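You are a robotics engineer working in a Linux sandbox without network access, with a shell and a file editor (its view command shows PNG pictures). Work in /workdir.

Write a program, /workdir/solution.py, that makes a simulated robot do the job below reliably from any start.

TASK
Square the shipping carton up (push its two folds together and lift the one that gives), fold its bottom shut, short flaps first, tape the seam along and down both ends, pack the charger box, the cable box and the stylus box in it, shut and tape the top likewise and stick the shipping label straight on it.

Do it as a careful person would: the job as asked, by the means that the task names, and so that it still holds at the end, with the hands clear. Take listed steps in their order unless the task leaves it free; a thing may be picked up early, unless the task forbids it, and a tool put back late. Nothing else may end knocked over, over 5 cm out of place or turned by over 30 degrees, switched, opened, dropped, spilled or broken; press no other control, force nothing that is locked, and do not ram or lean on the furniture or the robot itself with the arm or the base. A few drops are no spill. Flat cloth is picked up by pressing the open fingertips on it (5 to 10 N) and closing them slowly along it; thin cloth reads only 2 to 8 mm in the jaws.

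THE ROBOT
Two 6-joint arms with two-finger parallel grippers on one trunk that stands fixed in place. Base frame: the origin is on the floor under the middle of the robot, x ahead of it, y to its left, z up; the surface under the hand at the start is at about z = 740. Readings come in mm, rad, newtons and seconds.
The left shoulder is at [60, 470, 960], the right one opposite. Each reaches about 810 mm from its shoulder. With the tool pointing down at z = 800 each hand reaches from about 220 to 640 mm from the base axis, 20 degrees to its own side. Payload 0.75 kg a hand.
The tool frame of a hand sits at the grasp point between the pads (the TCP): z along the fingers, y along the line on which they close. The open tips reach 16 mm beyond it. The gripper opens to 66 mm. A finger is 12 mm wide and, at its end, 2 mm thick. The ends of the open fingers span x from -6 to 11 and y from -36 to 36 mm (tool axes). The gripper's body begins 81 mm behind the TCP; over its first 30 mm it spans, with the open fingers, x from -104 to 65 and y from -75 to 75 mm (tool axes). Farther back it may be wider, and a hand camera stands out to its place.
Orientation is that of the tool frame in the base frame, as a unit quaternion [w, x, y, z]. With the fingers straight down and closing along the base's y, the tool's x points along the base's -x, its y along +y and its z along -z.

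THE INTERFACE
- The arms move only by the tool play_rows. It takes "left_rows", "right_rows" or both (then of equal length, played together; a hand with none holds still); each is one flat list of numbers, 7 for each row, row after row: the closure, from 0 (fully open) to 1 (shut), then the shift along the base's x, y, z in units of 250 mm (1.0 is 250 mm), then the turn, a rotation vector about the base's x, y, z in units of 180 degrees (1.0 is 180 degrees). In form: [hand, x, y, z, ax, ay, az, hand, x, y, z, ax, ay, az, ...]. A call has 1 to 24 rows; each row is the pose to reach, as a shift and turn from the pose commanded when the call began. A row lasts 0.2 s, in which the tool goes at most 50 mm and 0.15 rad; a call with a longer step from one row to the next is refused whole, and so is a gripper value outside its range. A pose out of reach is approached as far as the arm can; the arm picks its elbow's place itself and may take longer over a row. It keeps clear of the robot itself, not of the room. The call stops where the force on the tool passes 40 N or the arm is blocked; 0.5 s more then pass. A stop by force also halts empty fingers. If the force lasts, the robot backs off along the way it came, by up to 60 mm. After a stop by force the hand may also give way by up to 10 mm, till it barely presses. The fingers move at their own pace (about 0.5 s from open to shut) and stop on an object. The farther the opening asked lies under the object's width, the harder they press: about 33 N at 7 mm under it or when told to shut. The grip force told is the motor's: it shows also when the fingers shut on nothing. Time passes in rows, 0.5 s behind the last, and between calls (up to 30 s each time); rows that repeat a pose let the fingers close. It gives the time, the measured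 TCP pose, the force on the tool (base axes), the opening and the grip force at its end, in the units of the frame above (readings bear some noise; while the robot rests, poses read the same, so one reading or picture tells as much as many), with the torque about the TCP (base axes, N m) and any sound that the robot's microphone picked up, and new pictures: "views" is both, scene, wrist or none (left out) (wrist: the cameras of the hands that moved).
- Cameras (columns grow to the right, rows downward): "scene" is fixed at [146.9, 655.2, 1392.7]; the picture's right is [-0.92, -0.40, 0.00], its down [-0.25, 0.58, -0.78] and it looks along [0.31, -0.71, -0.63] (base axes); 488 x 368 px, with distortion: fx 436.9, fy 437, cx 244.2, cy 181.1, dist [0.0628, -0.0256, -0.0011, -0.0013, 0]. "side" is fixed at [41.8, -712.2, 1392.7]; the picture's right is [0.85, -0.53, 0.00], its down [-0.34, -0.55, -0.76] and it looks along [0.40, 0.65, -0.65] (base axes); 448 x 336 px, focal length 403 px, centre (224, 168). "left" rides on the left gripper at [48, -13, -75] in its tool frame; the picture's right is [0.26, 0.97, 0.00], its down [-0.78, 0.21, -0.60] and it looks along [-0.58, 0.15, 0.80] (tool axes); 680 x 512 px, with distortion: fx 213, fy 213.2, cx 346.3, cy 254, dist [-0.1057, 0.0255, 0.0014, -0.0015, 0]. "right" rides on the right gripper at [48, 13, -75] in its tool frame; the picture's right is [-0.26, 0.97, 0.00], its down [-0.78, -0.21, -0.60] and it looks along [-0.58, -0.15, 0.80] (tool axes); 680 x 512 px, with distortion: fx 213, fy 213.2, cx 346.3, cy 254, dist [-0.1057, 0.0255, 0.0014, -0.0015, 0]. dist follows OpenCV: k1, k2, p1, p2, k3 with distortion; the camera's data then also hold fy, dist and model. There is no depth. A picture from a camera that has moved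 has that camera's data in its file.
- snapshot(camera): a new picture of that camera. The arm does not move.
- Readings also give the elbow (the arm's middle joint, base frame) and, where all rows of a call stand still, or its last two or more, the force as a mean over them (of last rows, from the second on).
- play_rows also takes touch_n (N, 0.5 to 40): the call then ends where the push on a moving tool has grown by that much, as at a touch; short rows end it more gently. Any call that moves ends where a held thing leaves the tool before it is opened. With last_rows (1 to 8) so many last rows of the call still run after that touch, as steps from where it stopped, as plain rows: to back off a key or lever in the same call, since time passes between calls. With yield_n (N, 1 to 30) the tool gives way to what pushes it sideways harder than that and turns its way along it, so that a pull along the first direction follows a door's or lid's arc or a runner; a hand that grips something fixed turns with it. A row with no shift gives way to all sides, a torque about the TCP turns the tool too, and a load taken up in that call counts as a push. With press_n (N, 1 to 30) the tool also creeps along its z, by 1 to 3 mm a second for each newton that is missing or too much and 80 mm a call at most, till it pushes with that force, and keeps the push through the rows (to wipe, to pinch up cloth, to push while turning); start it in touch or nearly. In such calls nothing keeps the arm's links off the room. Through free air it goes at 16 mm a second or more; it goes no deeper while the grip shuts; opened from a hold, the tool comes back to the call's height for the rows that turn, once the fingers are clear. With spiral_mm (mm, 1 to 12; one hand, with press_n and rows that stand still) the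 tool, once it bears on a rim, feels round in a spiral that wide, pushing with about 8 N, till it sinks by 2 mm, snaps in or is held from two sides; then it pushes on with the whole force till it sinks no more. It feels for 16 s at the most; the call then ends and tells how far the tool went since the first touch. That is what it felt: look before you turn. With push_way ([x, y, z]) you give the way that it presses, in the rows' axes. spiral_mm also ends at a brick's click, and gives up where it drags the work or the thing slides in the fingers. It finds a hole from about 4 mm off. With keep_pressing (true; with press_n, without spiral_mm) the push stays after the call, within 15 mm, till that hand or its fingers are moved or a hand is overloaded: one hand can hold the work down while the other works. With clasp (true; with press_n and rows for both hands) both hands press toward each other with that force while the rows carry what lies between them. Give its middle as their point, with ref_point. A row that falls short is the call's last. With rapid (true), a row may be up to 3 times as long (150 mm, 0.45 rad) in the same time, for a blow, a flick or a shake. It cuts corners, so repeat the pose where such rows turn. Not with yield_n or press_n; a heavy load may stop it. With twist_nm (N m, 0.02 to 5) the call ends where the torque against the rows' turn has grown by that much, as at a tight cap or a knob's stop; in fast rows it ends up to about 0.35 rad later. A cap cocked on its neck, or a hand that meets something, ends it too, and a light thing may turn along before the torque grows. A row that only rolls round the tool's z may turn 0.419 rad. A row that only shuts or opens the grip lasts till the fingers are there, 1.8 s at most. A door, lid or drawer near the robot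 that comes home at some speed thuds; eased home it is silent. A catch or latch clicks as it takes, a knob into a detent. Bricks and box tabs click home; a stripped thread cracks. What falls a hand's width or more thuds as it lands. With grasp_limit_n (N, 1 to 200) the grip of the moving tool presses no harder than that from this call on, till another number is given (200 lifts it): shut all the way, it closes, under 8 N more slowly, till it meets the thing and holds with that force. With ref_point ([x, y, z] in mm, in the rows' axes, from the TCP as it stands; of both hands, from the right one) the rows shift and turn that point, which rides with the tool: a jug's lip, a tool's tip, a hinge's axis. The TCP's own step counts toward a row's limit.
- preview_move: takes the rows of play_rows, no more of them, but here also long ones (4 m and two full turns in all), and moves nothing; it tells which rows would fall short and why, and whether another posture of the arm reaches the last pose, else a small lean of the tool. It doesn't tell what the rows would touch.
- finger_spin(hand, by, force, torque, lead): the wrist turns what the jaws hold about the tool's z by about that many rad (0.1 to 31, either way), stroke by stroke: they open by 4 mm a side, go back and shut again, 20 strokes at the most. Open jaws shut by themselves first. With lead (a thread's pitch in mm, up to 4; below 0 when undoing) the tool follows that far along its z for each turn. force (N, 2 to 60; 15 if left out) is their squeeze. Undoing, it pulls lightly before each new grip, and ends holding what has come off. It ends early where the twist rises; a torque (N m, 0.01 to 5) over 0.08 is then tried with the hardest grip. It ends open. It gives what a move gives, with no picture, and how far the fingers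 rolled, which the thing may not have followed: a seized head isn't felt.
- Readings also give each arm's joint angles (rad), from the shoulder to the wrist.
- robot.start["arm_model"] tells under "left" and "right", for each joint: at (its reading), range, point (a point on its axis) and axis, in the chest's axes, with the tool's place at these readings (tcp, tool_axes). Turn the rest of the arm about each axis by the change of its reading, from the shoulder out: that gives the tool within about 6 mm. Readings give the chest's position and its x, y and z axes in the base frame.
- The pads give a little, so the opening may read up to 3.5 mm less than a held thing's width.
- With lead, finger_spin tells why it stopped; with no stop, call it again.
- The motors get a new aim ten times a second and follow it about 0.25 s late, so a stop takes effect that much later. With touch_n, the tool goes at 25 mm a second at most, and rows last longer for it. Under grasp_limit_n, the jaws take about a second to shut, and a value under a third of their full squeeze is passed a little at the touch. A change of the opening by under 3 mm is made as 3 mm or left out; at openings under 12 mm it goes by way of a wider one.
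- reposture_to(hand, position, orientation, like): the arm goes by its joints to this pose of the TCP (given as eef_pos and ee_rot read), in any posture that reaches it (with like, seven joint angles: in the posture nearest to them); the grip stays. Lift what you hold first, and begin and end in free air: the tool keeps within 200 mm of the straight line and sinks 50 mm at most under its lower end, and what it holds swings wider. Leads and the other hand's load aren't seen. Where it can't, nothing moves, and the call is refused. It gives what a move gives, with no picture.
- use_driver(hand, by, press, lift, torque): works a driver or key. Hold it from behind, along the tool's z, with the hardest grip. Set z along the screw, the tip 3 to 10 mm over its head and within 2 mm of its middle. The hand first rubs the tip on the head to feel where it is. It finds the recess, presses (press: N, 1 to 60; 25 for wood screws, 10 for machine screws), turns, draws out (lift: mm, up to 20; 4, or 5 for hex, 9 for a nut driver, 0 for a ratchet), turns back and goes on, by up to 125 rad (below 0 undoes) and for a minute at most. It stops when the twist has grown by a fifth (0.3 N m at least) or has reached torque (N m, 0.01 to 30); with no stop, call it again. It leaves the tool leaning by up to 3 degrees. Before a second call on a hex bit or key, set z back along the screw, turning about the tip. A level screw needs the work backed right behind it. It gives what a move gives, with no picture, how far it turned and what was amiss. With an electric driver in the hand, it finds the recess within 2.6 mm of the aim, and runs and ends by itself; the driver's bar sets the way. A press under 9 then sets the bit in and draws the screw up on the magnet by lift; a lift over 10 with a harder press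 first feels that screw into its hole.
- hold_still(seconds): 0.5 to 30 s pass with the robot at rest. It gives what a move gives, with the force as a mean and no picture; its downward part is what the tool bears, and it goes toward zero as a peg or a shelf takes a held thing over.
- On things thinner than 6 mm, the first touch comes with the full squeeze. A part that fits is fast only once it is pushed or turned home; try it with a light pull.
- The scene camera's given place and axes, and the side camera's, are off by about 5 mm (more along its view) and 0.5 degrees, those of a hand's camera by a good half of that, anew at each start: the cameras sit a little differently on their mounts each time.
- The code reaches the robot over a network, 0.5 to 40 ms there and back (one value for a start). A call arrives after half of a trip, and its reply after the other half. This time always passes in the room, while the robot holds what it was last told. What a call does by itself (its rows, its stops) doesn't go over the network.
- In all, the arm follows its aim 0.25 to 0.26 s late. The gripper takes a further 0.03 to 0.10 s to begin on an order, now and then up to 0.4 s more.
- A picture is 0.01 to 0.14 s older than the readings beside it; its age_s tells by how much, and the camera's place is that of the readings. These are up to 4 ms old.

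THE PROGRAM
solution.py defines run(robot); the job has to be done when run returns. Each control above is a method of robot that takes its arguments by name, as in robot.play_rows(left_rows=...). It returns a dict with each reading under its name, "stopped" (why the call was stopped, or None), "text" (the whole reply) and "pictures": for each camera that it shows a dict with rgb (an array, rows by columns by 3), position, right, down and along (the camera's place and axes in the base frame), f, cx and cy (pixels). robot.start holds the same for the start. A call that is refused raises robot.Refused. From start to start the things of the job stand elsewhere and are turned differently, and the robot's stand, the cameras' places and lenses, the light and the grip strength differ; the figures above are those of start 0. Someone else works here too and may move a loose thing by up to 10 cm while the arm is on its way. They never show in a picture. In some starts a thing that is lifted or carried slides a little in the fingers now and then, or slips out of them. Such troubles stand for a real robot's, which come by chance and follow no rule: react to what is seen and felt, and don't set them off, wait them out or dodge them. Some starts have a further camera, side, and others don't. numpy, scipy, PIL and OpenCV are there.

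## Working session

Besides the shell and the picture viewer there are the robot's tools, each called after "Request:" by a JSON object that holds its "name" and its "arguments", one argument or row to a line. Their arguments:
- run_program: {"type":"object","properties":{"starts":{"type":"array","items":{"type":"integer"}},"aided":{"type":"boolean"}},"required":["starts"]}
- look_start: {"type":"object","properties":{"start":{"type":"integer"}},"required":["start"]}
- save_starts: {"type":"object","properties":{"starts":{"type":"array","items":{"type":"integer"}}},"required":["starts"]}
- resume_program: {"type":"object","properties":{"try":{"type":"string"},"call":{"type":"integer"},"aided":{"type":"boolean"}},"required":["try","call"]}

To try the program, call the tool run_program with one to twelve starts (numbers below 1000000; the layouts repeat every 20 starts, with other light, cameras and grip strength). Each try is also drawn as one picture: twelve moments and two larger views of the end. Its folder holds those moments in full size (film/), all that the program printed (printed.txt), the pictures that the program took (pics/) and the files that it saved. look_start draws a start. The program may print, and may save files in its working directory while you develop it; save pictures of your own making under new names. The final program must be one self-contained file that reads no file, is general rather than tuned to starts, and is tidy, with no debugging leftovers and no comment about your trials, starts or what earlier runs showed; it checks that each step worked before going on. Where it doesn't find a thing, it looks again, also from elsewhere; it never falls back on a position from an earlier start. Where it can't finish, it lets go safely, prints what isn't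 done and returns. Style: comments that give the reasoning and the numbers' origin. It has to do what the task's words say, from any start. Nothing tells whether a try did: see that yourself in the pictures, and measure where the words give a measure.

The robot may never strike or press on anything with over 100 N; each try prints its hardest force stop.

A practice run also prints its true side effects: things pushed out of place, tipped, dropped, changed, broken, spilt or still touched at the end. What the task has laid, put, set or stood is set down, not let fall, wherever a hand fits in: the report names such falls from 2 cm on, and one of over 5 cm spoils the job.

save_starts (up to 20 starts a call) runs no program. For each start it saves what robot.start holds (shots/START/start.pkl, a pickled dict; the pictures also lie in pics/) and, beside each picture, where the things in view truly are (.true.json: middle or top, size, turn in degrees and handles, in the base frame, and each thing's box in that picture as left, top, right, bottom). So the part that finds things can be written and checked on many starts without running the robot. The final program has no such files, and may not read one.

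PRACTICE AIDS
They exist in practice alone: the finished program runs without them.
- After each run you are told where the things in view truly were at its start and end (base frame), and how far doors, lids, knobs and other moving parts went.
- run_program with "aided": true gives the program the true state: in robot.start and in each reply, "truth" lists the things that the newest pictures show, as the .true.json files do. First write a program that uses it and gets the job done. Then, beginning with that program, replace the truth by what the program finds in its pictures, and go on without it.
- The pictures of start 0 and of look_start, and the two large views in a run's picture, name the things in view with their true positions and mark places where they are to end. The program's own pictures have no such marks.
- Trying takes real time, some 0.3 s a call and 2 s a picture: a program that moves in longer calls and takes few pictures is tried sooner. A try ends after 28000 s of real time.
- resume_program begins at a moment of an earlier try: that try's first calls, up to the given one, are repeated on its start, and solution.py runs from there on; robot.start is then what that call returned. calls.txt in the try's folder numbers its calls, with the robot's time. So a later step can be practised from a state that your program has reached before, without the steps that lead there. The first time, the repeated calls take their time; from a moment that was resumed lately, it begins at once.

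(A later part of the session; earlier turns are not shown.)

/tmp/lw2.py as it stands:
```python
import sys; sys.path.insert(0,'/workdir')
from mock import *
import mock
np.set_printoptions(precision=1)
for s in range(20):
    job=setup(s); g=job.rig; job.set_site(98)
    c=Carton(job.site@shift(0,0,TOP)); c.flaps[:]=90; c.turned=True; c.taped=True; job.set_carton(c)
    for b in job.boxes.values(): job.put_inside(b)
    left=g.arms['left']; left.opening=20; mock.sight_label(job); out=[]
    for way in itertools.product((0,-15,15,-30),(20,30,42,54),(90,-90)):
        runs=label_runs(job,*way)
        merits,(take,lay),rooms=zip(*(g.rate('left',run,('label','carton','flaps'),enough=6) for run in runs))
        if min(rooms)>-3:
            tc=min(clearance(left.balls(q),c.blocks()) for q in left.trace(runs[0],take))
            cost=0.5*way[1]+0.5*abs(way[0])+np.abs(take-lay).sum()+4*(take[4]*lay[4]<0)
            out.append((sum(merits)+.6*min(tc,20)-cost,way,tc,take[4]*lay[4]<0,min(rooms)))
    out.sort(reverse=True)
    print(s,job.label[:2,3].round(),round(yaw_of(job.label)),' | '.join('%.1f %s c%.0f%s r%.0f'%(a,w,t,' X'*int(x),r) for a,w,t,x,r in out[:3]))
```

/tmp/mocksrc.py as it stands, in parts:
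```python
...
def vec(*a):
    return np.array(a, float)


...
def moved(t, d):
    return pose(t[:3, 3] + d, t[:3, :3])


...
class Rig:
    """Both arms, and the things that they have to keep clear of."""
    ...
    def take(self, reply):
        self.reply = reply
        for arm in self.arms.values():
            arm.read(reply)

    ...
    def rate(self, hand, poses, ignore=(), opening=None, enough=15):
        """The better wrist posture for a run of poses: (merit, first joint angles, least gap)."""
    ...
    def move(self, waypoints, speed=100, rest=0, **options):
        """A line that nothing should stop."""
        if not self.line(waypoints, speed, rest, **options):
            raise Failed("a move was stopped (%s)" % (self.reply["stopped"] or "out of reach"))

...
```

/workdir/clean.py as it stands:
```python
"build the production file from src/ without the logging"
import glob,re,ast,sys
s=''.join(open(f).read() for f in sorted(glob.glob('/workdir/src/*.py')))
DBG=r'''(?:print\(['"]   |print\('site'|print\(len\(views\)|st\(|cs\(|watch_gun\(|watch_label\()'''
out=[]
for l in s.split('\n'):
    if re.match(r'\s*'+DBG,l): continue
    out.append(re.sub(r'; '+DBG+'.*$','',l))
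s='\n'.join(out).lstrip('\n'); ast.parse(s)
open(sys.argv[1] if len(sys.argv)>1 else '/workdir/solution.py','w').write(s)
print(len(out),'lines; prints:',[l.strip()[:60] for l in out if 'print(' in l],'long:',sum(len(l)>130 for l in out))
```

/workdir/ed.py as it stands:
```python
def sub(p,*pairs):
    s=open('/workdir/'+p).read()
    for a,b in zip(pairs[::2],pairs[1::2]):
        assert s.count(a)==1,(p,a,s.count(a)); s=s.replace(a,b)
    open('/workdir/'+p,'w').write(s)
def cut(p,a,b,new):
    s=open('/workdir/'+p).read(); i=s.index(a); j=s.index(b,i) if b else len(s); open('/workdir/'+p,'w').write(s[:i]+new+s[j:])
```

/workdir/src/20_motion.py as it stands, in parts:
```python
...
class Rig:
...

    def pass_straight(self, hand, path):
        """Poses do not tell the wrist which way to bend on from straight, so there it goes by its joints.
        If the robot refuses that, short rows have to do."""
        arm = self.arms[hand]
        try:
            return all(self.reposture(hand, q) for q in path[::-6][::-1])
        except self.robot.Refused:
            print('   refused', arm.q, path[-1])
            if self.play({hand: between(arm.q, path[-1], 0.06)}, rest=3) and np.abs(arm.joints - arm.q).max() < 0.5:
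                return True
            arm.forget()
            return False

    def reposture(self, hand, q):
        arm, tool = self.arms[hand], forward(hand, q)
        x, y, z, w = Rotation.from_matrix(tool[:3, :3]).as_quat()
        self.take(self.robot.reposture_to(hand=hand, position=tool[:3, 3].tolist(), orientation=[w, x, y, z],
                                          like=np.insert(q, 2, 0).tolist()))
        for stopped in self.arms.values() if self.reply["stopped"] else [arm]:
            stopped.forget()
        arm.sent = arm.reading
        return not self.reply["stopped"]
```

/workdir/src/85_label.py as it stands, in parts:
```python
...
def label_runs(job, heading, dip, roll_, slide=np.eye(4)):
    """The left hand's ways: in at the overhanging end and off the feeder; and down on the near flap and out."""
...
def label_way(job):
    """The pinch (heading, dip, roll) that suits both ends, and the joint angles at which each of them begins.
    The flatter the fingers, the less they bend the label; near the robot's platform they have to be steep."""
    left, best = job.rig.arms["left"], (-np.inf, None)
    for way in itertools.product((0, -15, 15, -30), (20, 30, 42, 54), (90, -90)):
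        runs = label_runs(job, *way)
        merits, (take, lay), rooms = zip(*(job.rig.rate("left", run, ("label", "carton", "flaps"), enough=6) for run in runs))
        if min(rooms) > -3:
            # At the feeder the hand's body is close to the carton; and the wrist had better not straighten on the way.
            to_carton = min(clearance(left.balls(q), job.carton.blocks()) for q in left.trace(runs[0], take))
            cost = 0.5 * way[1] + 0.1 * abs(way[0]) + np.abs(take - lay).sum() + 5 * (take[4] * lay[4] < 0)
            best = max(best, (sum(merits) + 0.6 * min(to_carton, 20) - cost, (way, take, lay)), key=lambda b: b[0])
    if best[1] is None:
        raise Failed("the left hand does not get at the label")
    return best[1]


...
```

```bash
cd /workdir && cat src/45_carton.py; sed -i 's/c.turned=True; c.taped=True; //' /tmp/lw2.py; python3 /tmp/lw2.py
```

```text
# ----------------------------------------------------------------- the carton
# Its frame: origin in its middle, y along the seams toward its left end, z toward the flaps that
# are worked on. The sizes are measured on the flat carton; the walls are hinged at their inner faces.

LONG, WIDE, BOARD, FLAP = 220.0, 150.0, 3.5, 76.0
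FAR, LEFT, NEAR, RIGHT = range(4)
RIM = (50.5, 47.0, 50.5, 47.0)          # the flaps' creases, from the middle
STANDING = RIM[FAR] + FLAP               # the middle's height while it stands on its open flaps
SPAN = (LONG, WIDE, LONG, WIDE)
UPPER_FLAPS, LOWER_FLAPS = 0, 1


class Carton:
    def __init__(self, frame, skew=0.0):
        self.frame = frame
        self.skew = skew                 # degrees by which the end walls stand off square
        self.flaps = np.zeros((2, 4))    # degrees by which each flap is folded in
        self.taped = False               # tape holds the upper flaps shut

    @property
    def stands(self):
        return self.frame[2, 2] > 0.7

    @property
    def turned(self):
        """It has been turned over: its shut bottom is the lower end."""
        return self.flaps[LOWER_FLAPS].min() > 80

    def moved_to(self, frame, skew=None):
        other = Carton(frame, self.skew if skew is None else skew)
        other.flaps, other.taped = self.flaps.copy(), self.taped
        return other

    def wall(self, side):
        """A wall's frame: origin in the middle of the board, x outward, z as the carton's."""
        s = np.radians(self.skew)
        place = (shift(0, LONG / 2, 0) @ turn(EZ, 90 + self.skew) if side % 2
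                 else shift(WIDE / 2 * np.cos(s), WIDE / 2 * np.sin(s), 0))
        return self.frame @ turn(EZ, 180 * (side // 2)) @ place @ shift(BOARD / 2, 0, 0)

    def flap(self, side, end=UPPER_FLAPS, angle=None):
        """A flap's frame: origin in the middle of its crease, x out of its outer face, z toward its edge."""
        angle = self.flaps[end, side] if angle is None else angle
        return self.wall(side) @ turn(EX, 180 * end) @ shift(0, 0, RIM[side]) @ turn(EY, -angle)

    def panels(self):
        """Middle and size of each wall and flap."""
        return [(self.wall(k), (BOARD, SPAN[k], 2 * RIM[k])) for k in range(4)] + [
            (self.flap(k, end) @ shift(0, 0, FLAP / 2), (BOARD, SPAN[k] - 6, FLAP)) for end in (0, 1) for k in range(4)]

    def blocks(self):
        return [block(*panel) for panel in self.panels()]

    def changed(self, x=0, y=0, yaw=0, skew=0, *flaps):
        """A copy that is shifted on the table, turned about its middle, sheared, and has its upper flaps folded on."""
        other = self.moved_to(nudged(self.frame, vec(x, y, 0, 0, 0, np.radians(yaw))), self.skew + skew)
        if not self.stands:
            other.frame[2, 3] = TABLE + BOARD + WIDE / 2 * np.cos(np.radians(other.skew))
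        other.flaps[UPPER_FLAPS, :len(flaps)] += np.multiply(flaps, not self.taped)
        return other

    def flap_edges(self, side, end=UPPER_FLAPS, angle=None):
        """A flap's three free edges; the long one in two halves."""
        half = SPAN[side] / 2 - 3
        corners = at(self.flap(side, end, angle), [(1, -half, 0), (1, -half, FLAP), (1, 0, FLAP), (1, half, FLAP), (1, half, 0)])
        return list(zip(corners, corners[1:]))

    def edges(self):
        """The walls' corners and creases, and the flaps' edges; of flaps that are taped shut only two ends show."""
        edges = []
        for side in range(4):
            half, rim = SPAN[side] / 2 + BOARD / 2, RIM[side]
            corners = at(self.wall(side), [(0, -half, rim), (0, half, rim), (0, half, -rim), (0, -half, -rim)])
            edges += list(zip(corners, corners[1:]))
            edges += self.flap_edges(side)[::3] * (side in (FAR, NEAR)) if self.taped else self.flap_edges(side)
            edges += [] if self.turned else self.flap_edges(side, LOWER_FLAPS)
        return edges
0 [585. 111.] 23 15.5 (0, 20, 90) c22 X r9 | 13.8 (0, 20, -90) c75 r9 | 12.7 (0, 30, 90) c35 X r8
1 [526.  45.] -34 18.8 (0, 20, 90) c137 r9 | 15.1 (15, 20, -90) c125 r9 | 14.4 (0, 20, -90) c150 X r9
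2 [485.  95.] 0 17.5 (0, 20, 90) c90 X r9 | 15.5 (0, 20, -90) c128 X r9 | 13.4 (0, 30, 90) c93 X r8
3 [624.  64.] 2 16.2 (0, 20, 90) c36 X r9 | 14.6 (0, 20, -90) c84 X r9 | 13.0 (0, 30, 90) c44 X r8
4 [485.  95.] 0 17.5 (0, 20, 90) c90 X r9 | 15.5 (0, 20, -90) c128 X r9 | 13.4 (0, 30, 90) c93 X r8
5 [597.  64.] 28 5.1 (-15, 20, -90) c44 r9 | 0.6 (-15, 30, -90) c53 X r8 | -3.3 (-15, 30, 90) c12 X r8
6 [585.  -5.] 0 13.7 (0, 20, -90) c23 r9 | 9.7 (-15, 20, -90) c42 r9 | 6.8 (0, 30, -90) c30 X r8
7 [488. -12.] -8 16.6 (0, 20, -90) c43 r9 | 14.0 (0, 30, 90) c21 X r8 | 12.9 (0, 20, 90) c11 X r9
8 [470.  54.] 20 15.1 (0, 20, -90) c43 r9 | 10.4 (-15, 20, -90) c69 r9 | 10.2 (0, 30, -90) c50 X r8
9 [423.  35.] 6 13.3 (0, 30, 90) c35 X r8 | 12.0 (0, 30, -90) c71 r8 | 10.7 (0, 20, 90) c27 X r-1
10 [562.  55.] 5 18.1 (0, 20, 90) c25 X r9 | 16.2 (0, 20, -90) c67 X r9 | 13.3 (0, 30, 90) c33 X r8
11 [335.  88.] 1 -0.9 (0, 54, 90) c126 X r4 | -5.1 (0, 54, -90) c149 X r4 | -9.3 (-15, 54, 90) c152 X r4
12 [535.  45.] 0 18.4 (0, 20, 90) c34 X r9 | 16.2 (0, 20, -90) c71 X r9 | 14.2 (0, 30, 90) c40 X r8
13 [535.  95.] 0 17.7 (0, 20, 90) c82 X r9 | 16.0 (0, 20, -90) c120 X r9 | 13.8 (0, 30, 90) c85 X r8
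14 [526. 179.] -17 17.8 (0, 20, 90) c217 r9 | 13.9 (15, 20, -90) c218 r9 | 13.7 (0, 20, -90) c243 X r9
15 [435.  45.] 0 14.8 (0, 20, 90) c50 X r3 | 13.6 (0, 20, -90) c88 r3 | 13.2 (0, 30, 90) c55 X r8
16 [574.  62.] 0 17.6 (0, 20, 90) c44 X r9 | 16.5 (0, 20, -90) c84 X r9 | 13.2 (0, 30, 90) c50 X r8
17 [585.  -5.] 0 13.7 (0, 20, -90) c22 r9 | 9.5 (-15, 20, -90) c42 r9 | 6.9 (0, 30, -90) c30 X r8
18 [585.  95.] 0 17.6 (0, 20, 90) c74 X r9 | 16.3 (0, 20, -90) c118 X r9 | 13.8 (0, 30, 90) c78 X r8
19 [523. 117.] 30 14.6 (0, 20, 90) c19 X r9 | 13.9 (0, 20, -90) c65 r9 | 13.2 (0, 30, 90) c31 X r8
```

```bash
cd /workdir && python3 - <<'E'
from ed import sub
sub('src/85_label.py','cost = 0.5 * way[1] + 0.1 * abs(way[0]) + np.abs(take - lay).sum() + 5 * (take[4] * lay[4] < 0)','cost = 0.5 * (abs(way[0]) + way[1]) + np.abs(take - lay).sum() + 6 * (take[4] * lay[4] < 0)','0.6 * min(to_carton, 20)','0.6 * min(to_carton, 25)')
E
cat > exp/force_way.py <<'E'

def label_way(job):
    way=(0,20,90); runs=label_runs(job,*way)
    merits,(take,lay),rooms=zip(*(job.rig.rate("left",run,("label","carton","flaps"),enough=6) for run in runs)); return way,take,lay
def follow_carton(job): pass
_rp=Rig.reposture
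def _reposture(self,hand,q):
    print('   reposture',hand,np.round(self.arms[hand].joints,2).tolist(),'->',np.round(q,2).tolist())
    try: return _rp(self,hand,q)
    except self.robot.Refused as e:
        print('   REFUSED',e); raise
Rig.reposture=_reposture
E
MORE=exp/force_way.py ./go 12 runs/110_start219/state_1008.pkl
```

```text
(no output)
```

Request:
{"name": "resume_program", "arguments": {
  "try": "110_start219",
  "call": 1008,
  "aided": true
}}

```text
start 219: the program ran to its end; ended at 2058 s after 229 calls; force stops 0; side effects: none; picture: runs/111_start219/film.png
truly, at the start (base frame, mm): shipping carton middle [401.0, -132.0, 742.0], turned -90.0 degrees; charger box middle [370.0, 62.0, 758.0], turned -165.0 degrees; shipping carton inside top [357.0, -132.0, 818.0], turned -90.0 degrees; cable box middle [375.0, 262.0, 752.0], turned -33.0 degrees; stylus box middle [257.0, 96.0, 751.0], turned -95.0 degrees; shipping label middle [523.0, 117.0, 815.0], turned -60.0 degrees; shipping carton back wall middle [402.0, -282.0, 751.0], turned to 178.0 degrees (shut 90.0, open 0.0); shipping carton left wall middle [401.0, -97.0, 748.0], turned to 2.0 degrees (shut 90.0, open 0.0); shipping carton front bottom flap middle [312.0, -132.0, 742.0], turned to 0.0 degrees (shut 90.0, open 0.0); shipping carton back bottom flap middle [313.0, -282.0, 751.0], turned to 0.0 degrees (shut 90.0, open 0.0); shipping carton left bottom flap middle [316.0, -97.0, 748.0], turned to 0.0 degrees (shut 90.0, open 0.0); shipping carton right wall middle [402.0, -317.0, 744.0], turned to 2.0 degrees (shut 90.0, open 0.0); shipping carton front top flap middle [490.0, -132.0, 742.0], turned to 0.0 degrees (shut 90.0, open 0.0); shipping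 carton back top flap middle [490.0, -282.0, 751.0], turned to 0.0 degrees (shut 90.0, open 0.0); shipping carton left top flap middle [486.0, -97.0, 748.0], turned to 0.0 degrees (shut 90.0, open 0.0); shipping carton right bottom flap middle [317.0, -317.0, 744.0], turned to -0.0 degrees (shut 90.0, open 0.0)
truly, at the end (base frame, mm): shipping carton middle [503.0, -197.0, 792.0], turned -81.0 degrees; shipping label middle [496.0, -22.0, 740.0], turned -114.0 degrees; shipping carton right top flap middle [438.0, -285.0, 839.0], turned to 90.6 degrees (shut 90.0, open 0.0); shipping carton back top flap middle [390.0, -221.0, 843.0], turned to 90.3 degrees (shut 90.0, open 0.0); shipping carton right wall middle [445.0, -322.0, 792.0], turned to 87.7 degrees (shut 90.0, open 0.0); shipping carton front top flap middle [465.0, -203.0, 843.0], turned to 90.3 degrees (shut 90.0, open 0.0); shipping carton back wall middle [352.0, -227.0, 792.0], turned to 92.3 degrees (shut 90.0, open 0.0); shipping carton left top flap middle [417.0, -139.0, 839.0], turned to 90.3 degrees (shut 90.0, open 0.0); shipping carton left wall middle [409.0, -101.0, 792.0], turned to 87.7 degrees (shut 90.0, open 0.0)
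truly, parts that move: shipping carton back wall turns from 90 (shut) to 0 (open) degrees: 178 at the start, 45.6 to 178 on the way, 92.3 at the end; shipping carton left wall turns from 90 (shut) to 0 (open) degrees: 2 at the start, 2 to 134.4 on the way, 87.7 at the end; shipping carton front bottom flap turns from 90 (shut) to 0 (open) degrees: 0 at the start, 0 to 90.4 on the way, 90 at the end; shipping carton back bottom flap turns from 90 (shut) to 0 (open) degrees: 0 at the start, -1.8 to 90.4 on the way, 90 at the end; shipping carton left bottom flap turns from 90 (shut) to 0 (open) degrees: 0 at the start, 0 to 155.8 on the way, 89.7 at the end; shipping carton right wall turns from 90 (shut) to 0 (open) degrees: 2 at the start, 2 to 134.4 on the way, 87.7 at the end; shipping carton front top flap turns from 90 (shut) to 0 (open) degrees: 0 at the start, -43.2 to 90.4 on the way, 90.3 at the end; shipping carton back top flap turns from 90 (shut) to 0 (open) degrees: 0 at the start, -49.4 to 90.3 on the way, 90.3 at the end
GAVE UP at labelling
```

```bash
cd /workdir; D=$(ls -d runs/* | tail -1); echo $D; cat $D/out.txt | cut -c1-250
```

```text
runs/111_start219
== 10 labelling
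   carton share 0.77
#5 sight_carton [ 419. -214.  792.] y9 err [-8 -2  0  0  0 -1] skew 3 (2) [90 90 90 90] ([90 90 90 91])
   stuck label share 0.31
   label share 0.86
#9 sight_label err -6 -1 0.1
   label way (0, 20, 90)
   label end -4.450597496818412 0.8942361261025336 1.8525842969282278 share 0.81
#13 sight_label_end 
   reposture left [1.11, 0.6, 0.96, -1.64, 0.3, 0.07] -> [1.05, 0.79, 0.99, -1.77, -0.2, 0.02]
   REFUSED it found no way there; nothing moved
   refused [ 1.1  0.6  1.  -1.7  0.3  0.1] [ 1.1  0.8  1.  -1.8 -0.2  0. ]
  #23 left hand out of reach, approached as far as the arm can: row 7 (row 7: the arm can't take that pose from this posture; short by 17.0 mm and 0.052 rad)
   reposture left [1.08, 0.71, 0.97, -1.42, 0.02, -0.25] -> [1.08, 0.71, 0.97, -1.42, 0.02, -0.25]
Trouble with labelling: the left arm did not get through.
#24 TROUBLE Failed('the left arm did not get through') work_at:2737 stick_label:2543 lay_label:2528 fetch_label:2509 travel:499
#24  l[ 420 -172 1088] e[0 0 0] F[-2  3  4] w0 r[ 303 -383 1121] e[-1  1  8] F[4 1 2] w50 C [ 503 -197  792] y-81 t90 wall 87,87 b:89?,89?,90?,90? t:90,90,90,90
   reposture left [1.08, 0.72, 0.97, -1.41, 0.02, -0.26] -> [1.01, 0.61, 1.05, -1.27, 0.19, -0.19]
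   carton share 0.74
#36 sight_carton [ 419. -214.  792.] y9 err [-8 -2  0  0  0 -1] skew 3 (2) [90 90 90 90] ([90 90 90 91])
   carton share 0.75
#40 sight_carton [ 419. -214.  792.] y9 err [-8 -2  0  0  0 -1] skew 3 (2) [90 90 90 90] ([90 90 90 91])
   stuck label share 0.27
   label share 0.40
#44 sight_label err -190 152 -171.6
   label way (0, 20, 90)
   reposture left [0.7, 0.48, 1.62, -0.04, 0.33, 0.1] -> [0.81, 0.72, 1.7, 0.21, -0.17, -0.89]
   label end 1.0491036683188695 3.290544668140077 11.810369178711909 share 0.58
#51 sight_label_end 
   reposture left [0.98, 0.57, 1.39, 0.08, -0.24, -1.47] -> [1.03, 0.49, 1.09, -0.0, 0.21, -1.35]
   label share 0.39
#55 sight_label err 71 -31 11.9
   label way (0, 20, 90)
   reposture left [0.99, 0.64, 1.12, 0.4, 0.3, -1.91] -> [1.04, 0.71, 1.27, 0.65, -0.23, -2.07]
   label end -0.47995713966873044 4.457676337015397 11.65452959687597 share 0.63
#60 sight_label_end 
   held label [-0.5  9.4 -4.  29.4  0.6] share 0.28
Trouble with labelling: the label is not in the hand.
#72 TROUBLE Failed('the label is not in the hand') work_at:2737 stick_label:2543 lay_label:2529 g:2890 sight_held_label:1478
#72  l[ 379 -187  950] e[1 0 1] F[-3  5  4] w0 r[ 390 -334 1068] e[1 1 8] F[-12  -1  -6] w64 C [ 503 -197  792] y-81 t90 wall 87,87 b:89?,89?,90?,90? t:90,90,90,90
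   reposture left [0.96, 0.56, 1.29, -1.73, -0.33, 0.0] -> [0.8, 0.32, 1.4, -1.28, 0.19, 0.1]
   carton share 0.75
#87 sight_carton [ 420. -214.  792.] y9 err [-8 -2  0  0  0  0] skew 2 (2) [90 90 90 90] ([90 90 90 91])
   carton share 0.77
#91 sight_carton [ 419. -214.  792.] y9 err [-8 -2  0  0  0 -1] skew 3 (2) [90 90 90 90] ([90 90 90 91])
   stuck label share 0.28
   label share 0.38
#95 sight_label err -28 5 -1.3
   label way (0, 20, 90)
   label end 0.5887675227882455 -0.8713868432266055 13.008949731045453 share 0.24
#101 sight_label_end 
   label share 0.62
#104 sight_label err 80 -9 21.8
   label way (0, 20, 90)
Trouble with labelling: unsupported operand type(s) for -: 'NoneType' and 'float'.
#104 TROUBLE TypeError("unsupported operand type(s) for -: 'NoneType' and 'float'") work_at:2737 stick_label:2543 lay_label:2528 fetch_label:2494 travel:483
#104  l[455  73 965] e[-2 -2 -4] F[ 1 -1 -5] w20 r[ 303 -383 1121] e[-1  1  8] F[6 2 3] w64 C [ 503 -197  792] y-81 t90 wall 87,87 b:89?,89?,90?,90? t:90,90,90,90
   carton share 0.76
#116 sight_carton [ 419. -214.  792.] y9 err [-8 -3  0  0  0 -1] skew 3 (2) [90 90 90 90] ([90 90 90 91])
   carton share 0.78
#120 sight_carton [ 419. -214.  792.] y9 err [-8 -3  0  0  0 -1] skew 3 (2) [90 90 90 90] ([90 90 90 91])
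   stuck label share 0.34
   label share 0.54
#124 sight_label err 107 -8 21.9
   label way (0, 20, 90)
Trouble with labelling: unsupported operand type(s) for -: 'NoneType' and 'float'.
#124 TROUBLE TypeError("unsupported operand type(s) for -: 'NoneType' and 'float'") work_at:2737 stick_label:2543 lay_label:2528 fetch_label:2494 travel:483
#124  l[496  19 952] e[ 1 -1 -1] F[-16  17  -4] w20 r[ 304 -384 1120] e[0 0 7] F[6 2 1] w64 C [ 503 -197  792] y-81 t90 wall 87,87 b:89?,89?,90?,90? t:90,90,90,90
   carton share 0.77
#136 sight_carton [ 420. -214.  792.] y9 err [-8 -2  0  0  0  0] skew 2 (2) [90 90 90 90] ([90 90 90 91])
   carton share 0.78
#140 sight_carton [ 419. -214.  792.] y9 err [-8 -3  0  0  0 -1] skew 2 (2) [90 90 90 90] ([90 90 90 91])
   stuck label share 0.40
   label share 0.40
#143 sight_label err -43 -6 -0.9
   label way (0, 20, 90)
   reposture left [0.87, 0.39, 1.49, 0.69, 0.28, -0.24] -> [0.97, 0.46, 1.63, 0.78, -0.24, -0.93]
   label end 1.8851909713063342 -0.0038384466545659485 12.38387099084583 share 0.21
#148 sight_label_end 
   reposture left [1.28, 0.41, 1.57, 0.32, -0.29, -1.76] -> [1.24, 0.37, 1.48, 0.04, 0.15, -1.87]
   label share 0.35
#152 sight_label err -47 5 -0.8
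   label way (0, 20, 90)
   reposture left [1.1, 0.42, 1.54, 0.1, 0.36, -2.35] -> [1.13, 0.5, 1.67, 0.35, -0.21, -2.21]
   label end 0.14821041646492672 2.8504944709887084e-05 12.338600000118241 share 0.17
#158 sight_label_end 
   reposture left [1.25, 0.38, 1.64, 0.3, -0.33, -1.87] -> [1.18, 0.38, 1.57, 0.02, 0.21, -2.07]
   label share 0.59
#162 sight_label err 73 -15 22.1
   label way (0, 20, 90)
Trouble with labelling: unsupported operand type(s) for -: 'NoneType' and 'float'.
#162 TROUBLE TypeError("unsupported operand type(s) for -: 'NoneType' and 'float'") work_at:2737 stick_label:2543 lay_label:2528 fetch_label:2494 travel:483
#162  l[357  37 961] e[ 3 -2  9] F[-8 14 -3] w20 r[ 302 -384 1122] e[-2  0  8] F[4 2 1] w64 C [ 503 -197  792] y-81 t90 wall 87,87 b:89?,89?,90?,90? t:90,90,90,90
   carton share 0.78
#175 sight_carton [ 419. -214.  792.] y9 err [-8 -3  0  0  0  0] skew 2 (2) [90 90 90 90] ([90 90 90 91])
   carton share 0.77
#179 sight_carton [ 419. -214.  792.] y9 err [-8 -3  0  0  0 -1] skew 3 (2) [90 90 90 90] ([90 90 90 91])
   stuck label share 0.29
   label share 0.56
#183 sight_label err 106 -10 21.9
   label way (0, 20, 90)
Trouble with labelling: unsupported operand type(s) for -: 'NoneType' and 'float'.
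#183 TROUBLE TypeError("unsupported operand type(s) for -: 'NoneType' and 'float'") work_at:2737 stick_label:2543 lay_label:2528 fetch_label:2494 travel:483
#183  l[489  16 964] e[ 1 -2 12] F[-16  17  -5] w20 r[ 303 -383 1120] e[0 1 7] F[7 2 3] w64 C [ 503 -197  792] y-81 t90 wall 87,87 b:89?,89?,90?,90? t:90,90,90,90
   carton share 0.76
#195 sight_carton [ 419. -214.  792.] y9 err [-8 -3  0  0  0 -1] skew 2 (2) [90 90 90 90] ([90 90 90 91])
   carton share 0.78
#199 sight_carton [ 419. -215.  792.] y9 err [-8 -3  0  0  0 -1] skew 3 (2) [90 90 90 90] ([90 90 90 91])
   stuck label share 0.36
   label share 0.38
#202 sight_label err -41 -6 -1.6
   label way (0, 20, 90)
   reposture left [0.85, 0.38, 1.43, 0.54, 0.4, -0.02] -> [0.96, 0.45, 1.62, 0.76, -0.2, -0.87]
   label end 1.9603145906122812 -0.004330007497347842 12.504839363361382 share 0.17
#207 sight_label_end 
   reposture left [1.3, 0.27, 1.52, 0.18, -0.37, -1.7] -> [1.22, 0.33, 1.46, -0.04, 0.17, -1.94]
   label share 0.35
#211 sight_label err -50 5 -0.7
   label way (0, 20, 90)
   reposture left [1.11, 0.46, 1.55, 0.02, 0.34, -2.27] -> [1.13, 0.5, 1.68, 0.36, -0.21, -2.21]
   label end -0.9267455957041534 0.002529648729723271 11.849424875401292 share 0.17
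#216 sight_label_end 
   reposture left [1.25, 0.38, 1.66, 0.32, -0.35, -1.88] -> [1.19, 0.38, 1.58, 0.02, 0.21, -2.07]
   label share 0.55
#220 sight_label err 72 -14 21.9
   label way (0, 20, 90)
Trouble with labelling: unsupported operand type(s) for -: 'NoneType' and 'float'.
#220 TROUBLE TypeError("unsupported operand type(s) for -: 'NoneType' and 'float'") work_at:2737 stick_label:2543 lay_label:2528 fetch_label:2494 travel:483
#220  l[353  37 961] e[ 2 -3  9] F[-7 13 -2] w20 r[ 301 -385 1120] e[-2 -1  7] F[4 2 1] w64 C [ 503 -197  792] y-81 t90 wall 87,87 b:89?,89?,90?,90? t:90,90,90,90
   cpu 14 t 2058 GAVE UP at labelling
```

```bash
cd /workdir && cat >> exp/force_way.py <<'E'
def _ps(self,hand,path):
    arm=self.arms[hand]; q0=arm.joints.copy(); t=path[-1]
    def attempt(tag,q):
        try:
            t0=self.reply['t']; _rp(self,hand,q); print(tag,'ok',np.round(q,2).tolist(),np.round(arm.joints-q,2).tolist(),'%.1fs'%(self.reply['t']-t0))
        except self.robot.Refused as e: print(tag,'REFUSED',np.round(q,2).tolist(),e); return
        try: _rp(self,hand,q0)
        except self.robot.Refused as e: print('  back REFUSED')
    attempt('target',t)
    attempt('target again',t)
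    for j in range(6):
        for s in(-.05,.05): attempt('j%d %+.2f'%(j,s),t+s*np.eye(6)[j])
    attempt('only q4',np.r_[q0[:4],t[4],q0[5]])
    for s in(.3,.5,.7,.85,1.15,1.3): attempt('part %.2f'%s,q0+s*(t-q0))
    attempt('target',t)
    self.move({'right':moved(self.arms['right'].goal,vec(0,-150,0))})
    attempt('right away',t)
    raise SystemError
Rig.pass_straight=_ps
def work_at(job,name,step):
    try: step(job)
    except SystemError: return False
E
MORE=exp/force_way.py ./go 12 runs/110_start219/state_1008.pkl
```

```text
(no output)
```

Request:
{"name": "resume_program", "arguments": {
  "try": "110_start219",
  "call": 1008,
  "aided": true
}}

```text
start 219: the program ran to its end; ended at 1800 s after 60 calls; force stops 0; side effects: ship label is still touched; picture: runs/112_start219/film.png
truly, at the start (base frame, mm): shipping carton middle [401.0, -132.0, 742.0], turned -90.0 degrees; charger box middle [370.0, 62.0, 758.0], turned -165.0 degrees; shipping carton inside top [357.0, -132.0, 818.0], turned -90.0 degrees; cable box middle [375.0, 262.0, 752.0], turned -33.0 degrees; stylus box middle [257.0, 96.0, 751.0], turned -95.0 degrees; shipping label middle [523.0, 117.0, 815.0], turned -60.0 degrees; shipping carton back wall middle [402.0, -282.0, 751.0], turned to 178.0 degrees (shut 90.0, open 0.0); shipping carton left wall middle [401.0, -97.0, 748.0], turned to 2.0 degrees (shut 90.0, open 0.0); shipping carton front bottom flap middle [312.0, -132.0, 742.0], turned to 0.0 degrees (shut 90.0, open 0.0); shipping carton back bottom flap middle [313.0, -282.0, 751.0], turned to 0.0 degrees (shut 90.0, open 0.0); shipping carton left bottom flap middle [316.0, -97.0, 748.0], turned to 0.0 degrees (shut 90.0,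 open 0.0); shipping carton right wall middle [402.0, -317.0, 744.0], turned to 2.0 degrees (shut 90.0, open 0.0); shipping carton front top flap middle [490.0, -132.0, 742.0], turned to 0.0 degrees (shut 90.0, open 0.0); shipping carton back top flap middle [490.0, -282.0, 751.0], turned to 0.0 degrees (shut 90.0, open 0.0); shipping carton left top flap middle [486.0, -97.0, 748.0], turned to 0.0 degrees (shut 90.0, open 0.0); shipping carton right bottom flap middle [317.0, -317.0, 744.0], turned to -0.0 degrees (shut 90.0, open 0.0)
truly, at the end (base frame, mm): shipping carton middle [503.0, -197.0, 792.0], turned -81.0 degrees; shipping label middle [495.0, -181.0, 1125.0], turned -135.0 degrees; shipping carton left top flap middle [417.0, -139.0, 839.0], turned to 90.3 degrees (shut 90.0, open 0.0); shipping carton front top flap middle [465.0, -203.0, 843.0], turned to 90.3 degrees (shut 90.0, open 0.0); shipping carton back top flap middle [390.0, -221.0, 843.0], turned to 90.3 degrees (shut 90.0, open 0.0); shipping carton right top flap middle [438.0, -285.0, 839.0], turned to 90.6 degrees (shut 90.0, open 0.0); shipping carton left wall middle [409.0, -101.0, 792.0], turned to 87.7 degrees (shut 90.0, open 0.0); shipping carton back wall middle [352.0, -227.0, 792.0], turned to 92.3 degrees (shut 90.0, open 0.0); leaflet middle [636.0, -259.0, 873.0], turned -92.0 degrees; shipping carton right wall middle [445.0, -322.0, 792.0], turned to 87.7 degrees (shut 90.0, open 0.0); red tape gun middle [484.0, -619.0, 769.0], turned -9.0 degrees
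truly, parts that move: shipping carton back wall turns from 90 (shut) to 0 (open) degrees: 178 at the start, 92.3 to 178 on the way, 92.3 at the end; shipping carton left wall turns from 90 (shut) to 0 (open) degrees: 2 at the start, 2 to 87.7 on the way, 87.7 at the end; shipping carton front bottom flap turns from 90 (shut) to 0 (open) degrees: 0 at the start, 0 to 0 on the way, 0 at the end; shipping carton back bottom flap turns from 90 (shut) to 0 (open) degrees: 0 at the start, 0 to 0 on the way, 0 at the end; shipping carton left bottom flap turns from 90 (shut) to 0 (open) degrees: 0 at the start, 0 to 0 on the way, 0 at the end; shipping carton right wall turns from 90 (shut) to 0 (open) degrees: 2 at the start, 2 to 87.7 on the way, 87.7 at the end; shipping carton front top flap turns from 90 (shut) to 0 (open) degrees: 0 at the start, 0 to 90.3 on the way, 90.3 at the end; shipping carton back top flap turns from 90 (shut) to 0 (open) degrees: 0 at the start, 0 to 90.3 on the way, 90.3 at the end
GAVE UP at labelling
```

```bash
cd /workdir; D=$(ls -d runs/* | tail -1); echo $D; cat $D/out.txt | cut -c1-200
```

```text
runs/112_start219
== 10 labelling
   carton share 0.74
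#5 sight_carton [ 419. -214.  792.] y9 err [-8 -3  0  0  0 -1] skew 3 (2) [90 90 90 90] ([90 90 90 91])
   stuck label share 0.32
   label share 0.86
#9 sight_label err -6 -1 0.1
   label way (0, 20, 90)
   label end -5.254177562305527 0.8490963928767837 1.8235923095267115 share 0.79
#13 sight_label_end 
target REFUSED [1.05, 0.79, 0.99, -1.77, -0.2, 0.03] it found no way there; nothing moved
target again REFUSED [1.05, 0.79, 0.99, -1.77, -0.2, 0.03] it found no way there; nothing moved
j0 -0.05 REFUSED [1.0, 0.79, 0.99, -1.77, -0.2, 0.03] it found no way there; nothing moved
j0 +0.05 REFUSED [1.1, 0.79, 0.99, -1.77, -0.2, 0.03] it found no way there; nothing moved
j1 -0.05 ok [1.05, 0.74, 0.99, -1.77, -0.2, 0.03] [0.01, 0.01, 0.0, 0.01, 0.01, -0.02] 1.3s
j1 +0.05 REFUSED [1.05, 0.84, 0.99, -1.77, -0.2, 0.03] it found no way there; nothing moved
j2 -0.05 ok [1.05, 0.79, 0.94, -1.77, -0.2, 0.03] [0.01, 0.01, 0.02, 0.02, 0.01, -0.02] 1.3s
j2 +0.05 REFUSED [1.05, 0.79, 1.04, -1.77, -0.2, 0.03] it found no way there; nothing moved
j3 -0.05 ok [1.05, 0.79, 0.99, -1.82, -0.2, 0.03] [0.0, 0.01, 0.0, 0.02, 0.01, -0.03] 1.3s
j3 +0.05 ok [1.05, 0.79, 0.99, -1.72, -0.2, 0.03] [0.01, 0.01, -0.0, -0.01, 0.01, 0.0] 1.3s
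j4 -0.05 ok [1.05, 0.79, 0.99, -1.77, -0.25, 0.03] [0.0, 0.01, -0.0, 0.0, 0.0, -0.0] 1.3s
j4 +0.05 ok [1.05, 0.79, 0.99, -1.77, -0.15, 0.03] [0.0, 0.01, 0.0, 0.04, 0.01, -0.04] 1.2s
j5 -0.05 ok [1.05, 0.79, 0.99, -1.77, -0.2, -0.02] [0.0, 0.01, 0.0, 0.02, 0.01, -0.02] 1.3s
j5 +0.05 ok [1.05, 0.79, 0.99, -1.77, -0.2, 0.08] [0.01, 0.01, -0.0, -0.02, 0.01, 0.02] 1.2s
only q4 ok [1.1, 0.6, 0.97, -1.67, -0.2, 0.1] [0.0, 0.05, 0.01, 0.01, 0.01, -0.02] 1.3s
part 0.30 ok [1.09, 0.65, 0.98, -1.7, 0.14, 0.08] [0.0, 0.01, 0.0, 0.01, 0.01, -0.0] 0.9s
part 0.50 ok [1.08, 0.69, 0.98, -1.72, 0.05, 0.06] [0.0, 0.01, 0.0, -0.02, 0.01, 0.02] 1.0s
part 0.70 ok [1.07, 0.73, 0.99, -1.74, -0.05, 0.05] [0.0, 0.01, -0.0, -0.02, 0.01, 0.02] 1.1s
part 0.85 ok [1.06, 0.76, 0.99, -1.76, -0.13, 0.04] [0.0, 0.01, -0.0, -0.03, 0.01, 0.04] 1.2s
part 1.15 REFUSED [1.04, 0.82, 1.0, -1.79, -0.27, 0.01] it found no way there; nothing moved
part 1.30 REFUSED [1.03, 0.85, 1.0, -1.81, -0.35, 0.0] it found no way there; nothing moved
target ok [1.05, 0.79, 0.99, -1.77, -0.2, 0.03] [0.0, 0.01, -0.0, -0.03, 0.0, 0.03] 1.3s
right away ok [1.05, 0.79, 0.99, -1.77, -0.2, 0.03] [0.0, 0.01, 0.0, 0.02, 0.01, -0.03] 1.2s
   cpu 1 t 1800 GAVE UP at labelling
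```

```bash
cd /workdir && python3 - <<'E'
from ed import cut
cut('src/20_motion.py','    def pass_straight(self, hand, path):','    def reposture(self, hand, q):','''    def pass_straight(self, hand, path):
        """Poses do not tell the wrist which way to bend on from straight, so there it goes by its joints:
        in stages that are short enough to keep to the path, and for the robot to accept them."""
        if len(path) <= 6:
            with contextlib.suppress(self.robot.Refused):
                return self.reposture(hand, path[-1])
        half = len(path) // 2
        return half > 0 and self.pass_straight(hand, path[:half]) and self.pass_straight(hand, path[half:])

''')
cut('exp/force_way.py','def _ps(self',None,'')
E
MORE=exp/force_way.py ./go 12 runs/110_start219/state_1008.pkl
```

```text
(no output)
```

Request:
{"name": "resume_program", "arguments": {
  "try": "110_start219",
  "call": 1008,
  "aided": true
}}

```text
start 219: the program ran to its end; ended at 1835 s after 65 calls; force stops 0; side effects: none; picture: runs/113_start219/film.png
truly, at the start (base frame, mm): shipping carton middle [401.0, -132.0, 742.0], turned -90.0 degrees; charger box middle [370.0, 62.0, 758.0], turned -165.0 degrees; shipping carton inside top [357.0, -132.0, 818.0], turned -90.0 degrees; cable box middle [375.0, 262.0, 752.0], turned -33.0 degrees; stylus box middle [257.0, 96.0, 751.0], turned -95.0 degrees; shipping label middle [523.0, 117.0, 815.0], turned -60.0 degrees; shipping carton back wall middle [402.0, -282.0, 751.0], turned to 178.0 degrees (shut 90.0, open 0.0); shipping carton left wall middle [401.0, -97.0, 748.0], turned to 2.0 degrees (shut 90.0, open 0.0); shipping carton front bottom flap middle [312.0, -132.0, 742.0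], turned to 0.0 degrees (shut 90.0, open 0.0); shipping carton back bottom flap middle [313.0, -282.0, 751.0], turned to 0.0 degrees (shut 90.0, open 0.0); shipping carton left bottom flap middle [316.0, -97.0, 748.0], turned to 0.0 degrees (shut 90.0, open 0.0); shipping carton right wall middle [402.0, -317.0, 744.0], turned to 2.0 degrees (shut 90.0, open 0.0); shipping carton front top flap middle [490.0, -132.0, 742.0], turned to 0.0 degrees (shut 90.0, open 0.0); shipping carton back top flap middle [490.0, -282.0, 751.0], turned to 0.0 degrees (shut 90.0, open 0.0); shipping carton left top flap middle [486.0, -97.0, 748.0], turned to 0.0 degrees (shut 90.0, open 0.0); shipping carton right bottom flap middle [317.0, -317.0, 744.0], turned to -0.0 degrees (shut 90.0, open 0.0)
truly, at the end (base frame, mm): shipping carton middle [504.0, -194.0, 792.0], turned -81.0 degrees; shipping label middle [394.0, -209.0, 845.0], turned -170.0 degrees; shipping carton right top flap middle [438.0, -282.0, 839.0], turned to 90.6 degrees (shut 90.0, open 0.0); shipping carton back top flap middle [391.0, -217.0, 843.0], turned to 90.3 degrees (shut 90.0, open 0.0); shipping carton right wall middle [445.0, -319.0, 792.0], turned to 87.7 degrees (shut 90.0, open 0.0); shipping carton back wall middle [353.0, -223.0, 792.0], turned to 92.3 degrees (shut 90.0, open 0.0); shipping carton front top flap middle [466.0, -200.0, 843.0], turned to 90.3 degrees (shut 90.0, open 0.0); shipping carton left top flap middle [419.0, -136.0, 839.0], turned to 90.1 degrees (shut 90.0, open 0.0); shipping carton left wall middle [411.0, -98.0, 792.0], turned to 87.7 degrees (shut 90.0, open 0.0); leaflet middle [636.0, -259.0, 873.0], turned -92.0 degrees
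truly, parts that move: shipping carton back wall turns from 90 (shut) to 0 (open) degrees: 178 at the start, 92.3 to 178 on the way, 92.3 at the end; shipping carton left wall turns from 90 (shut) to 0 (open) degrees: 2 at the start, 2 to 87.7 on the way, 87.7 at the end; shipping carton front bottom flap turns from 90 (shut) to 0 (open) degrees: 0 at the start, 0 to 0 on the way, 0 at the end; shipping carton back bottom flap turns from 90 (shut) to 0 (open) degrees: 0 at the start, 0 to 0 on the way, 0 at the end; shipping carton left bottom flap turns from 90 (shut) to 0 (open) degrees: 0 at the start, 0 to 0 on the way, 0 at the end; shipping carton right wall turns from 90 (shut) to 0 (open) degrees: 2 at the start, 2 to 87.7 on the way, 87.7 at the end; shipping carton front top flap turns from 90 (shut) to 0 (open) degrees: 0 at the start, 0 to 90.3 on the way, 90.3 at the end; shipping carton back top flap turns from 90 (shut) to 0 (open) degrees: 0 at the start, 0 to 90.3 on the way, 90.3 at the end
```

```bash
cd /workdir; D=$(ls -d runs/* | tail -1); echo $D; cat $D/out.txt | cut -c1-200; ./go 12 runs/110_start219/state_1008.pkl
```

```text
runs/113_start219
== 10 labelling
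   carton share 0.76
#5 sight_carton [ 419. -214.  792.] y9 err [-8 -3  0  0  0 -1] skew 3 (2) [90 90 90 90] ([90 90 90 91])
   stuck label share 0.32
   label share 0.86
#9 sight_label err -6 -1 0.1
   label way (0, 20, 90)
   label end -4.954487837038015 0.3270049256162878 1.7393941706411622 share 0.81
#13 sight_label_end 
   reposture left [1.1, 0.6, 0.97, -1.67, 0.3, 0.1] -> [1.05, 0.79, 0.99, -1.77, -0.2, 0.03]
   REFUSED it found no way there; nothing moved
   reposture left [1.1, 0.6, 0.97, -1.67, 0.3, 0.1] -> [1.09, 0.68, 0.98, -1.73, 0.1, 0.09]
   reposture left [1.09, 0.68, 0.98, -1.69, 0.11, 0.05] -> [1.05, 0.79, 0.99, -1.77, -0.2, 0.03]
   held label [ 3.7 -2.7 -0.9 36.4 -0.5] share 0.88
#28 sight_held_label 
#28 held e [-3. -1. -6.] label [-39. -14.  69.] yaw -180.0 tilt 35 [39. 99.] [ 427. -212.]
#29 low e [-2.  0. -0.] label [-35.  -9.  50.] yaw -179.0 tilt 36 [19. 80.] [ 427. -212.]
#32 settled e [-2. -1. -4.] label [-34. -10.  46.] yaw -179.0 tilt 35 [17. 76.] [ 427. -212.]
#33 laid e [-2. -2.  5.] label [-34.   2.  12.] yaw -179.0 tilt 10 [-1. 25.] [ 427. -211.]
   approach right 3 of 4 gap 80 [0.4 0.2 1.9 0.4 0.9 1.6]
#39 pinned e [-1. -2.  6.] label [-34.   2.  14.] yaw -179.0 tilt 15 [-1. 27.] [ 428. -211.]
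#41 off e [-2. -2.  1.] label [-34.   5.   4.] yaw -179.0 tilt 0 [-1.  6.] [ 428. -211.]
   reposture left [0.92, 0.55, 1.56, -1.4, -0.33, -0.39] -> [0.76, 0.3, 1.62, -0.98, 0.22, -0.23]
   carton share 0.75
#51 sight_carton [ 419. -214.  792.] y9 err [-8 -3  0  0  0 -1] skew 2 (2) [90 90 90 90] ([90 90 90 91])
   stuck label share 0.77
   approach right 0 of 4 gap 100 [ 0.3  0.2  2.   0.7  0.9 -1.7]
#55 pressed e [-1.  2. 31.] label [-34.   5.   0.] yaw -180.0 tilt 0 [-1.  0.] [ 428. -209.]
   carton share 0.74
#61 sight_carton [ 421. -211.  792.] y8 err [-8 -3  0  0  0  0] skew 2 (2) [90 90 90 90] ([90 90 90 91])
   stuck label share 0.81
   label (array([-32.7,   5.3]), np.float64(1.045417829750349))
   cpu 3 t 1828 saved at 1069
== 11 clearing the hands
   cpu 0 t 1835 saved at 1071
```

Request:
{"name": "resume_program", "arguments": {
  "try": "110_start219",
  "call": 1008,
  "aided": true
}}

```text
start 219: the program ran to its end; ended at 1847 s after 67 calls; force stops 0; side effects: none; picture: runs/114_start219/film.png
truly, at the start (base frame, mm): shipping carton middle [401.0, -132.0, 742.0], turned -90.0 degrees; charger box middle [370.0, 62.0, 758.0], turned -165.0 degrees; shipping carton inside top [357.0, -132.0, 818.0], turned -90.0 degrees; cable box middle [375.0, 262.0, 752.0], turned -33.0 degrees; stylus box middle [257.0, 96.0, 751.0], turned -95.0 degrees; shipping label middle [523.0, 117.0, 815.0], turned -60.0 degrees; shipping carton back wall middle [402.0, -282.0, 751.0], turned to 178.0 degrees (shut 90.0, open 0.0); shipping carton left wall middle [401.0, -97.0, 748.0], turned to 2.0 degrees (shut 90.0, open 0.0); shipping carton front bottom flap middle [312.0, -132.0, 742.0], turned to 0.0 degrees (shut 90.0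, open 0.0); shipping carton back bottom flap middle [313.0, -282.0, 751.0], turned to 0.0 degrees (shut 90.0, open 0.0); shipping carton left bottom flap middle [316.0, -97.0, 748.0], turned to 0.0 degrees (shut 90.0, open 0.0); shipping carton right wall middle [402.0, -317.0, 744.0], turned to 2.0 degrees (shut 90.0, open 0.0); shipping carton front top flap middle [490.0, -132.0, 742.0], turned to 0.0 degrees (shut 90.0, open 0.0); shipping carton back top flap middle [490.0, -282.0, 751.0], turned to 0.0 degrees (shut 90.0, open 0.0); shipping carton left top flap middle [486.0, -97.0, 748.0], turned to 0.0 degrees (shut 90.0, open 0.0); shipping carton right bottom flap middle [317.0, -317.0, 744.0], turned to -0.0 degrees (shut 90.0, open 0.0)
truly, at the end (base frame, mm): shipping carton middle [503.0, -194.0, 792.0], turned -81.0 degrees; shipping label middle [394.0, -213.0, 845.0], turned -171.0 degrees; shipping carton right top flap middle [438.0, -282.0, 839.0], turned to 90.6 degrees (shut 90.0, open 0.0); shipping carton back top flap middle [390.0, -218.0, 843.0], turned to 90.3 degrees (shut 90.0, open 0.0); shipping carton right wall middle [446.0, -319.0, 792.0], turned to 87.7 degrees (shut 90.0, open 0.0); shipping carton back wall middle [353.0, -224.0, 792.0], turned to 92.3 degrees (shut 90.0, open 0.0); shipping carton front top flap middle [466.0, -200.0, 843.0], turned to 90.3 degrees (shut 90.0, open 0.0); shipping carton left top flap middle [418.0, -136.0, 839.0], turned to 90.1 degrees (shut 90.0, open 0.0); shipping carton left wall middle [410.0, -98.0, 792.0], turned to 87.7 degrees (shut 90.0, open 0.0); leaflet middle [636.0, -259.0, 873.0], turned -92.0 degrees
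truly, parts that move: shipping carton back wall turns from 90 (shut) to 0 (open) degrees: 178 at the start, 92.3 to 178 on the way, 92.3 at the end; shipping carton left wall turns from 90 (shut) to 0 (open) degrees: 2 at the start, 2 to 87.7 on the way, 87.7 at the end; shipping carton front bottom flap turns from 90 (shut) to 0 (open) degrees: 0 at the start, 0 to 0 on the way, 0 at the end; shipping carton back bottom flap turns from 90 (shut) to 0 (open) degrees: 0 at the start, 0 to 0 on the way, 0 at the end; shipping carton left bottom flap turns from 90 (shut) to 0 (open) degrees: 0 at the start, 0 to 0 on the way, 0 at the end; shipping carton right wall turns from 90 (shut) to 0 (open) degrees: 2 at the start, 2 to 87.7 on the way, 87.7 at the end; shipping carton front top flap turns from 90 (shut) to 0 (open) degrees: 0 at the start, 0 to 90.3 on the way, 90.3 at the end; shipping carton back top flap turns from 90 (shut) to 0 (open) degrees: 0 at the start, 0 to 90.3 on the way, 90.3 at the end
```

```bash
cd /workdir; D=$(ls -d runs/* | tail -1); echo $D; cat $D/out.txt | cut -c1-200
```

```text
runs/114_start219
== 10 labelling
   carton share 0.76
#5 sight_carton [ 419. -214.  792.] y9 err [-8 -3  0  0  0 -1] skew 3 (2) [90 90 90 90] ([90 90 90 91])
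   stuck label share 0.32
   label share 0.86
#9 sight_label err -6 -1 0.1
   label way (0, 20, -90)
   label end -3.2277426866943926 -1.0404202832045018 2.6704987914627534 share 0.88
#14 sight_label_end 
   carton share 0.78
#24 sight_carton [ 420. -213.  792.] y9 err [-8 -2  0  0  0  0] skew 2 (2) [90 90 90 90] ([90 90 90 91])
   follow (np.float64(0.9967166558713619), np.float64(0.002950875465861629))
   held label [-1.6  1.5 -0.1 32.9  1.8] share 0.88
#32 sight_held_label 
#32 held e [ 0.  0. -0.] label [-33. -13.  75.] yaw -180.0 tilt 35 [ 45. 105.] [ 427. -212.]
#33 low e [-3. -2.  1.] label [-38. -17.  51.] yaw -180.0 tilt 35 [22. 81.] [ 427. -212.]
#36 settled e [-1. -2. -1.] label [-36. -17.  50.] yaw -180.0 tilt 35 [21. 80.] [ 427. -212.]
#37 laid e [0. 1. 3.] label [-34.  -1.  11.] yaw -180.0 tilt 7 [-1. 23.] [ 427. -211.]
   approach right 2 of 4 gap 65 [ 0.4  0.2  1.9  0.4  0.9 -1.5]
#43 pinned e [ 1. -0.  5.] label [-34.  -2.  14.] yaw -180.0 tilt 14 [-1. 26.] [ 428. -211.]
#45 off e [-1. -1. -2.] label [-35.   1.   3.] yaw -180.0 tilt 6 [-1.  5.] [ 428. -210.]
   carton share 0.74
#53 sight_carton [ 420. -213.  792.] y9 err [-8 -3  0  0  0 -1] skew 2 (2) [90 90 90 90] ([90 90 90 91])
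   stuck label share 0.87
   approach right 0 of 4 gap 100 [ 0.3  0.2  2.   0.7  0.9 -1.8]
#58 pressed e [ 2. -2.  0.] label [-34.   1.   1.] yaw -180.0 tilt 0 [-1.  0.] [ 428. -209.]
   carton share 0.73
#64 sight_carton [ 420. -211.  792.] y9 err [-8 -3  0  0  0  0] skew 3 (2) [90 90 90 90] ([90 90 90 91])
   stuck label share 0.89
   label (array([-33.7,   1.1]), np.float64(0.19166189544023382))
   cpu 4 t 1840 saved at 1072
== 11 clearing the hands
   cpu 0 t 1847 saved at 1074
```

```bash
cd /workdir && python3 clean.py && python3 lint.py solution.py; python3 mock.py 11 1 | cut -c1-200; cp solution.py exp/solution_115.py; rm -rf /tmp/src_115; cp -r src /tmp/src_115; df -h /workdir | tail -1; free -g | head -2
```

```text
2729 lines; prints: ['print("Trouble with %s: %s." % (name, trouble))', 'print("Not done: " + ", ".join(name for name, _ in STEPS[k:-', 'print("The carton is packed, taped and labelled.")'] long: 1
unused in densify {'rows'}
undefined set()
1398     """Has the carton been moved since both hands saw it? The right one alone sees it less exactly, to about 8 mm and 3 degrees."""
11 8s taping the bottom: AttributeError("'Bot' object has no attribute 'Refused'") in ['tape', 'lay_strip', 'lay_strip', 'take_gun', 'hang', 'travel', 'pass_straight'] ["squaring the carton 1 left ['s
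1 12s labelling: AttributeError("'Bot' object has no attribute 'Refused'") in ['stick_label', 'lay_label', 'fetch_label', 'travel', 'pass_straight'] ["squaring the carton 6 left ['clear_away:1651', 'p
/dev/vda        252G  6.2G   75G   8% /
               total        used        free      shared  buff/cache   available
Mem:               3           0           3           0           0           3
```

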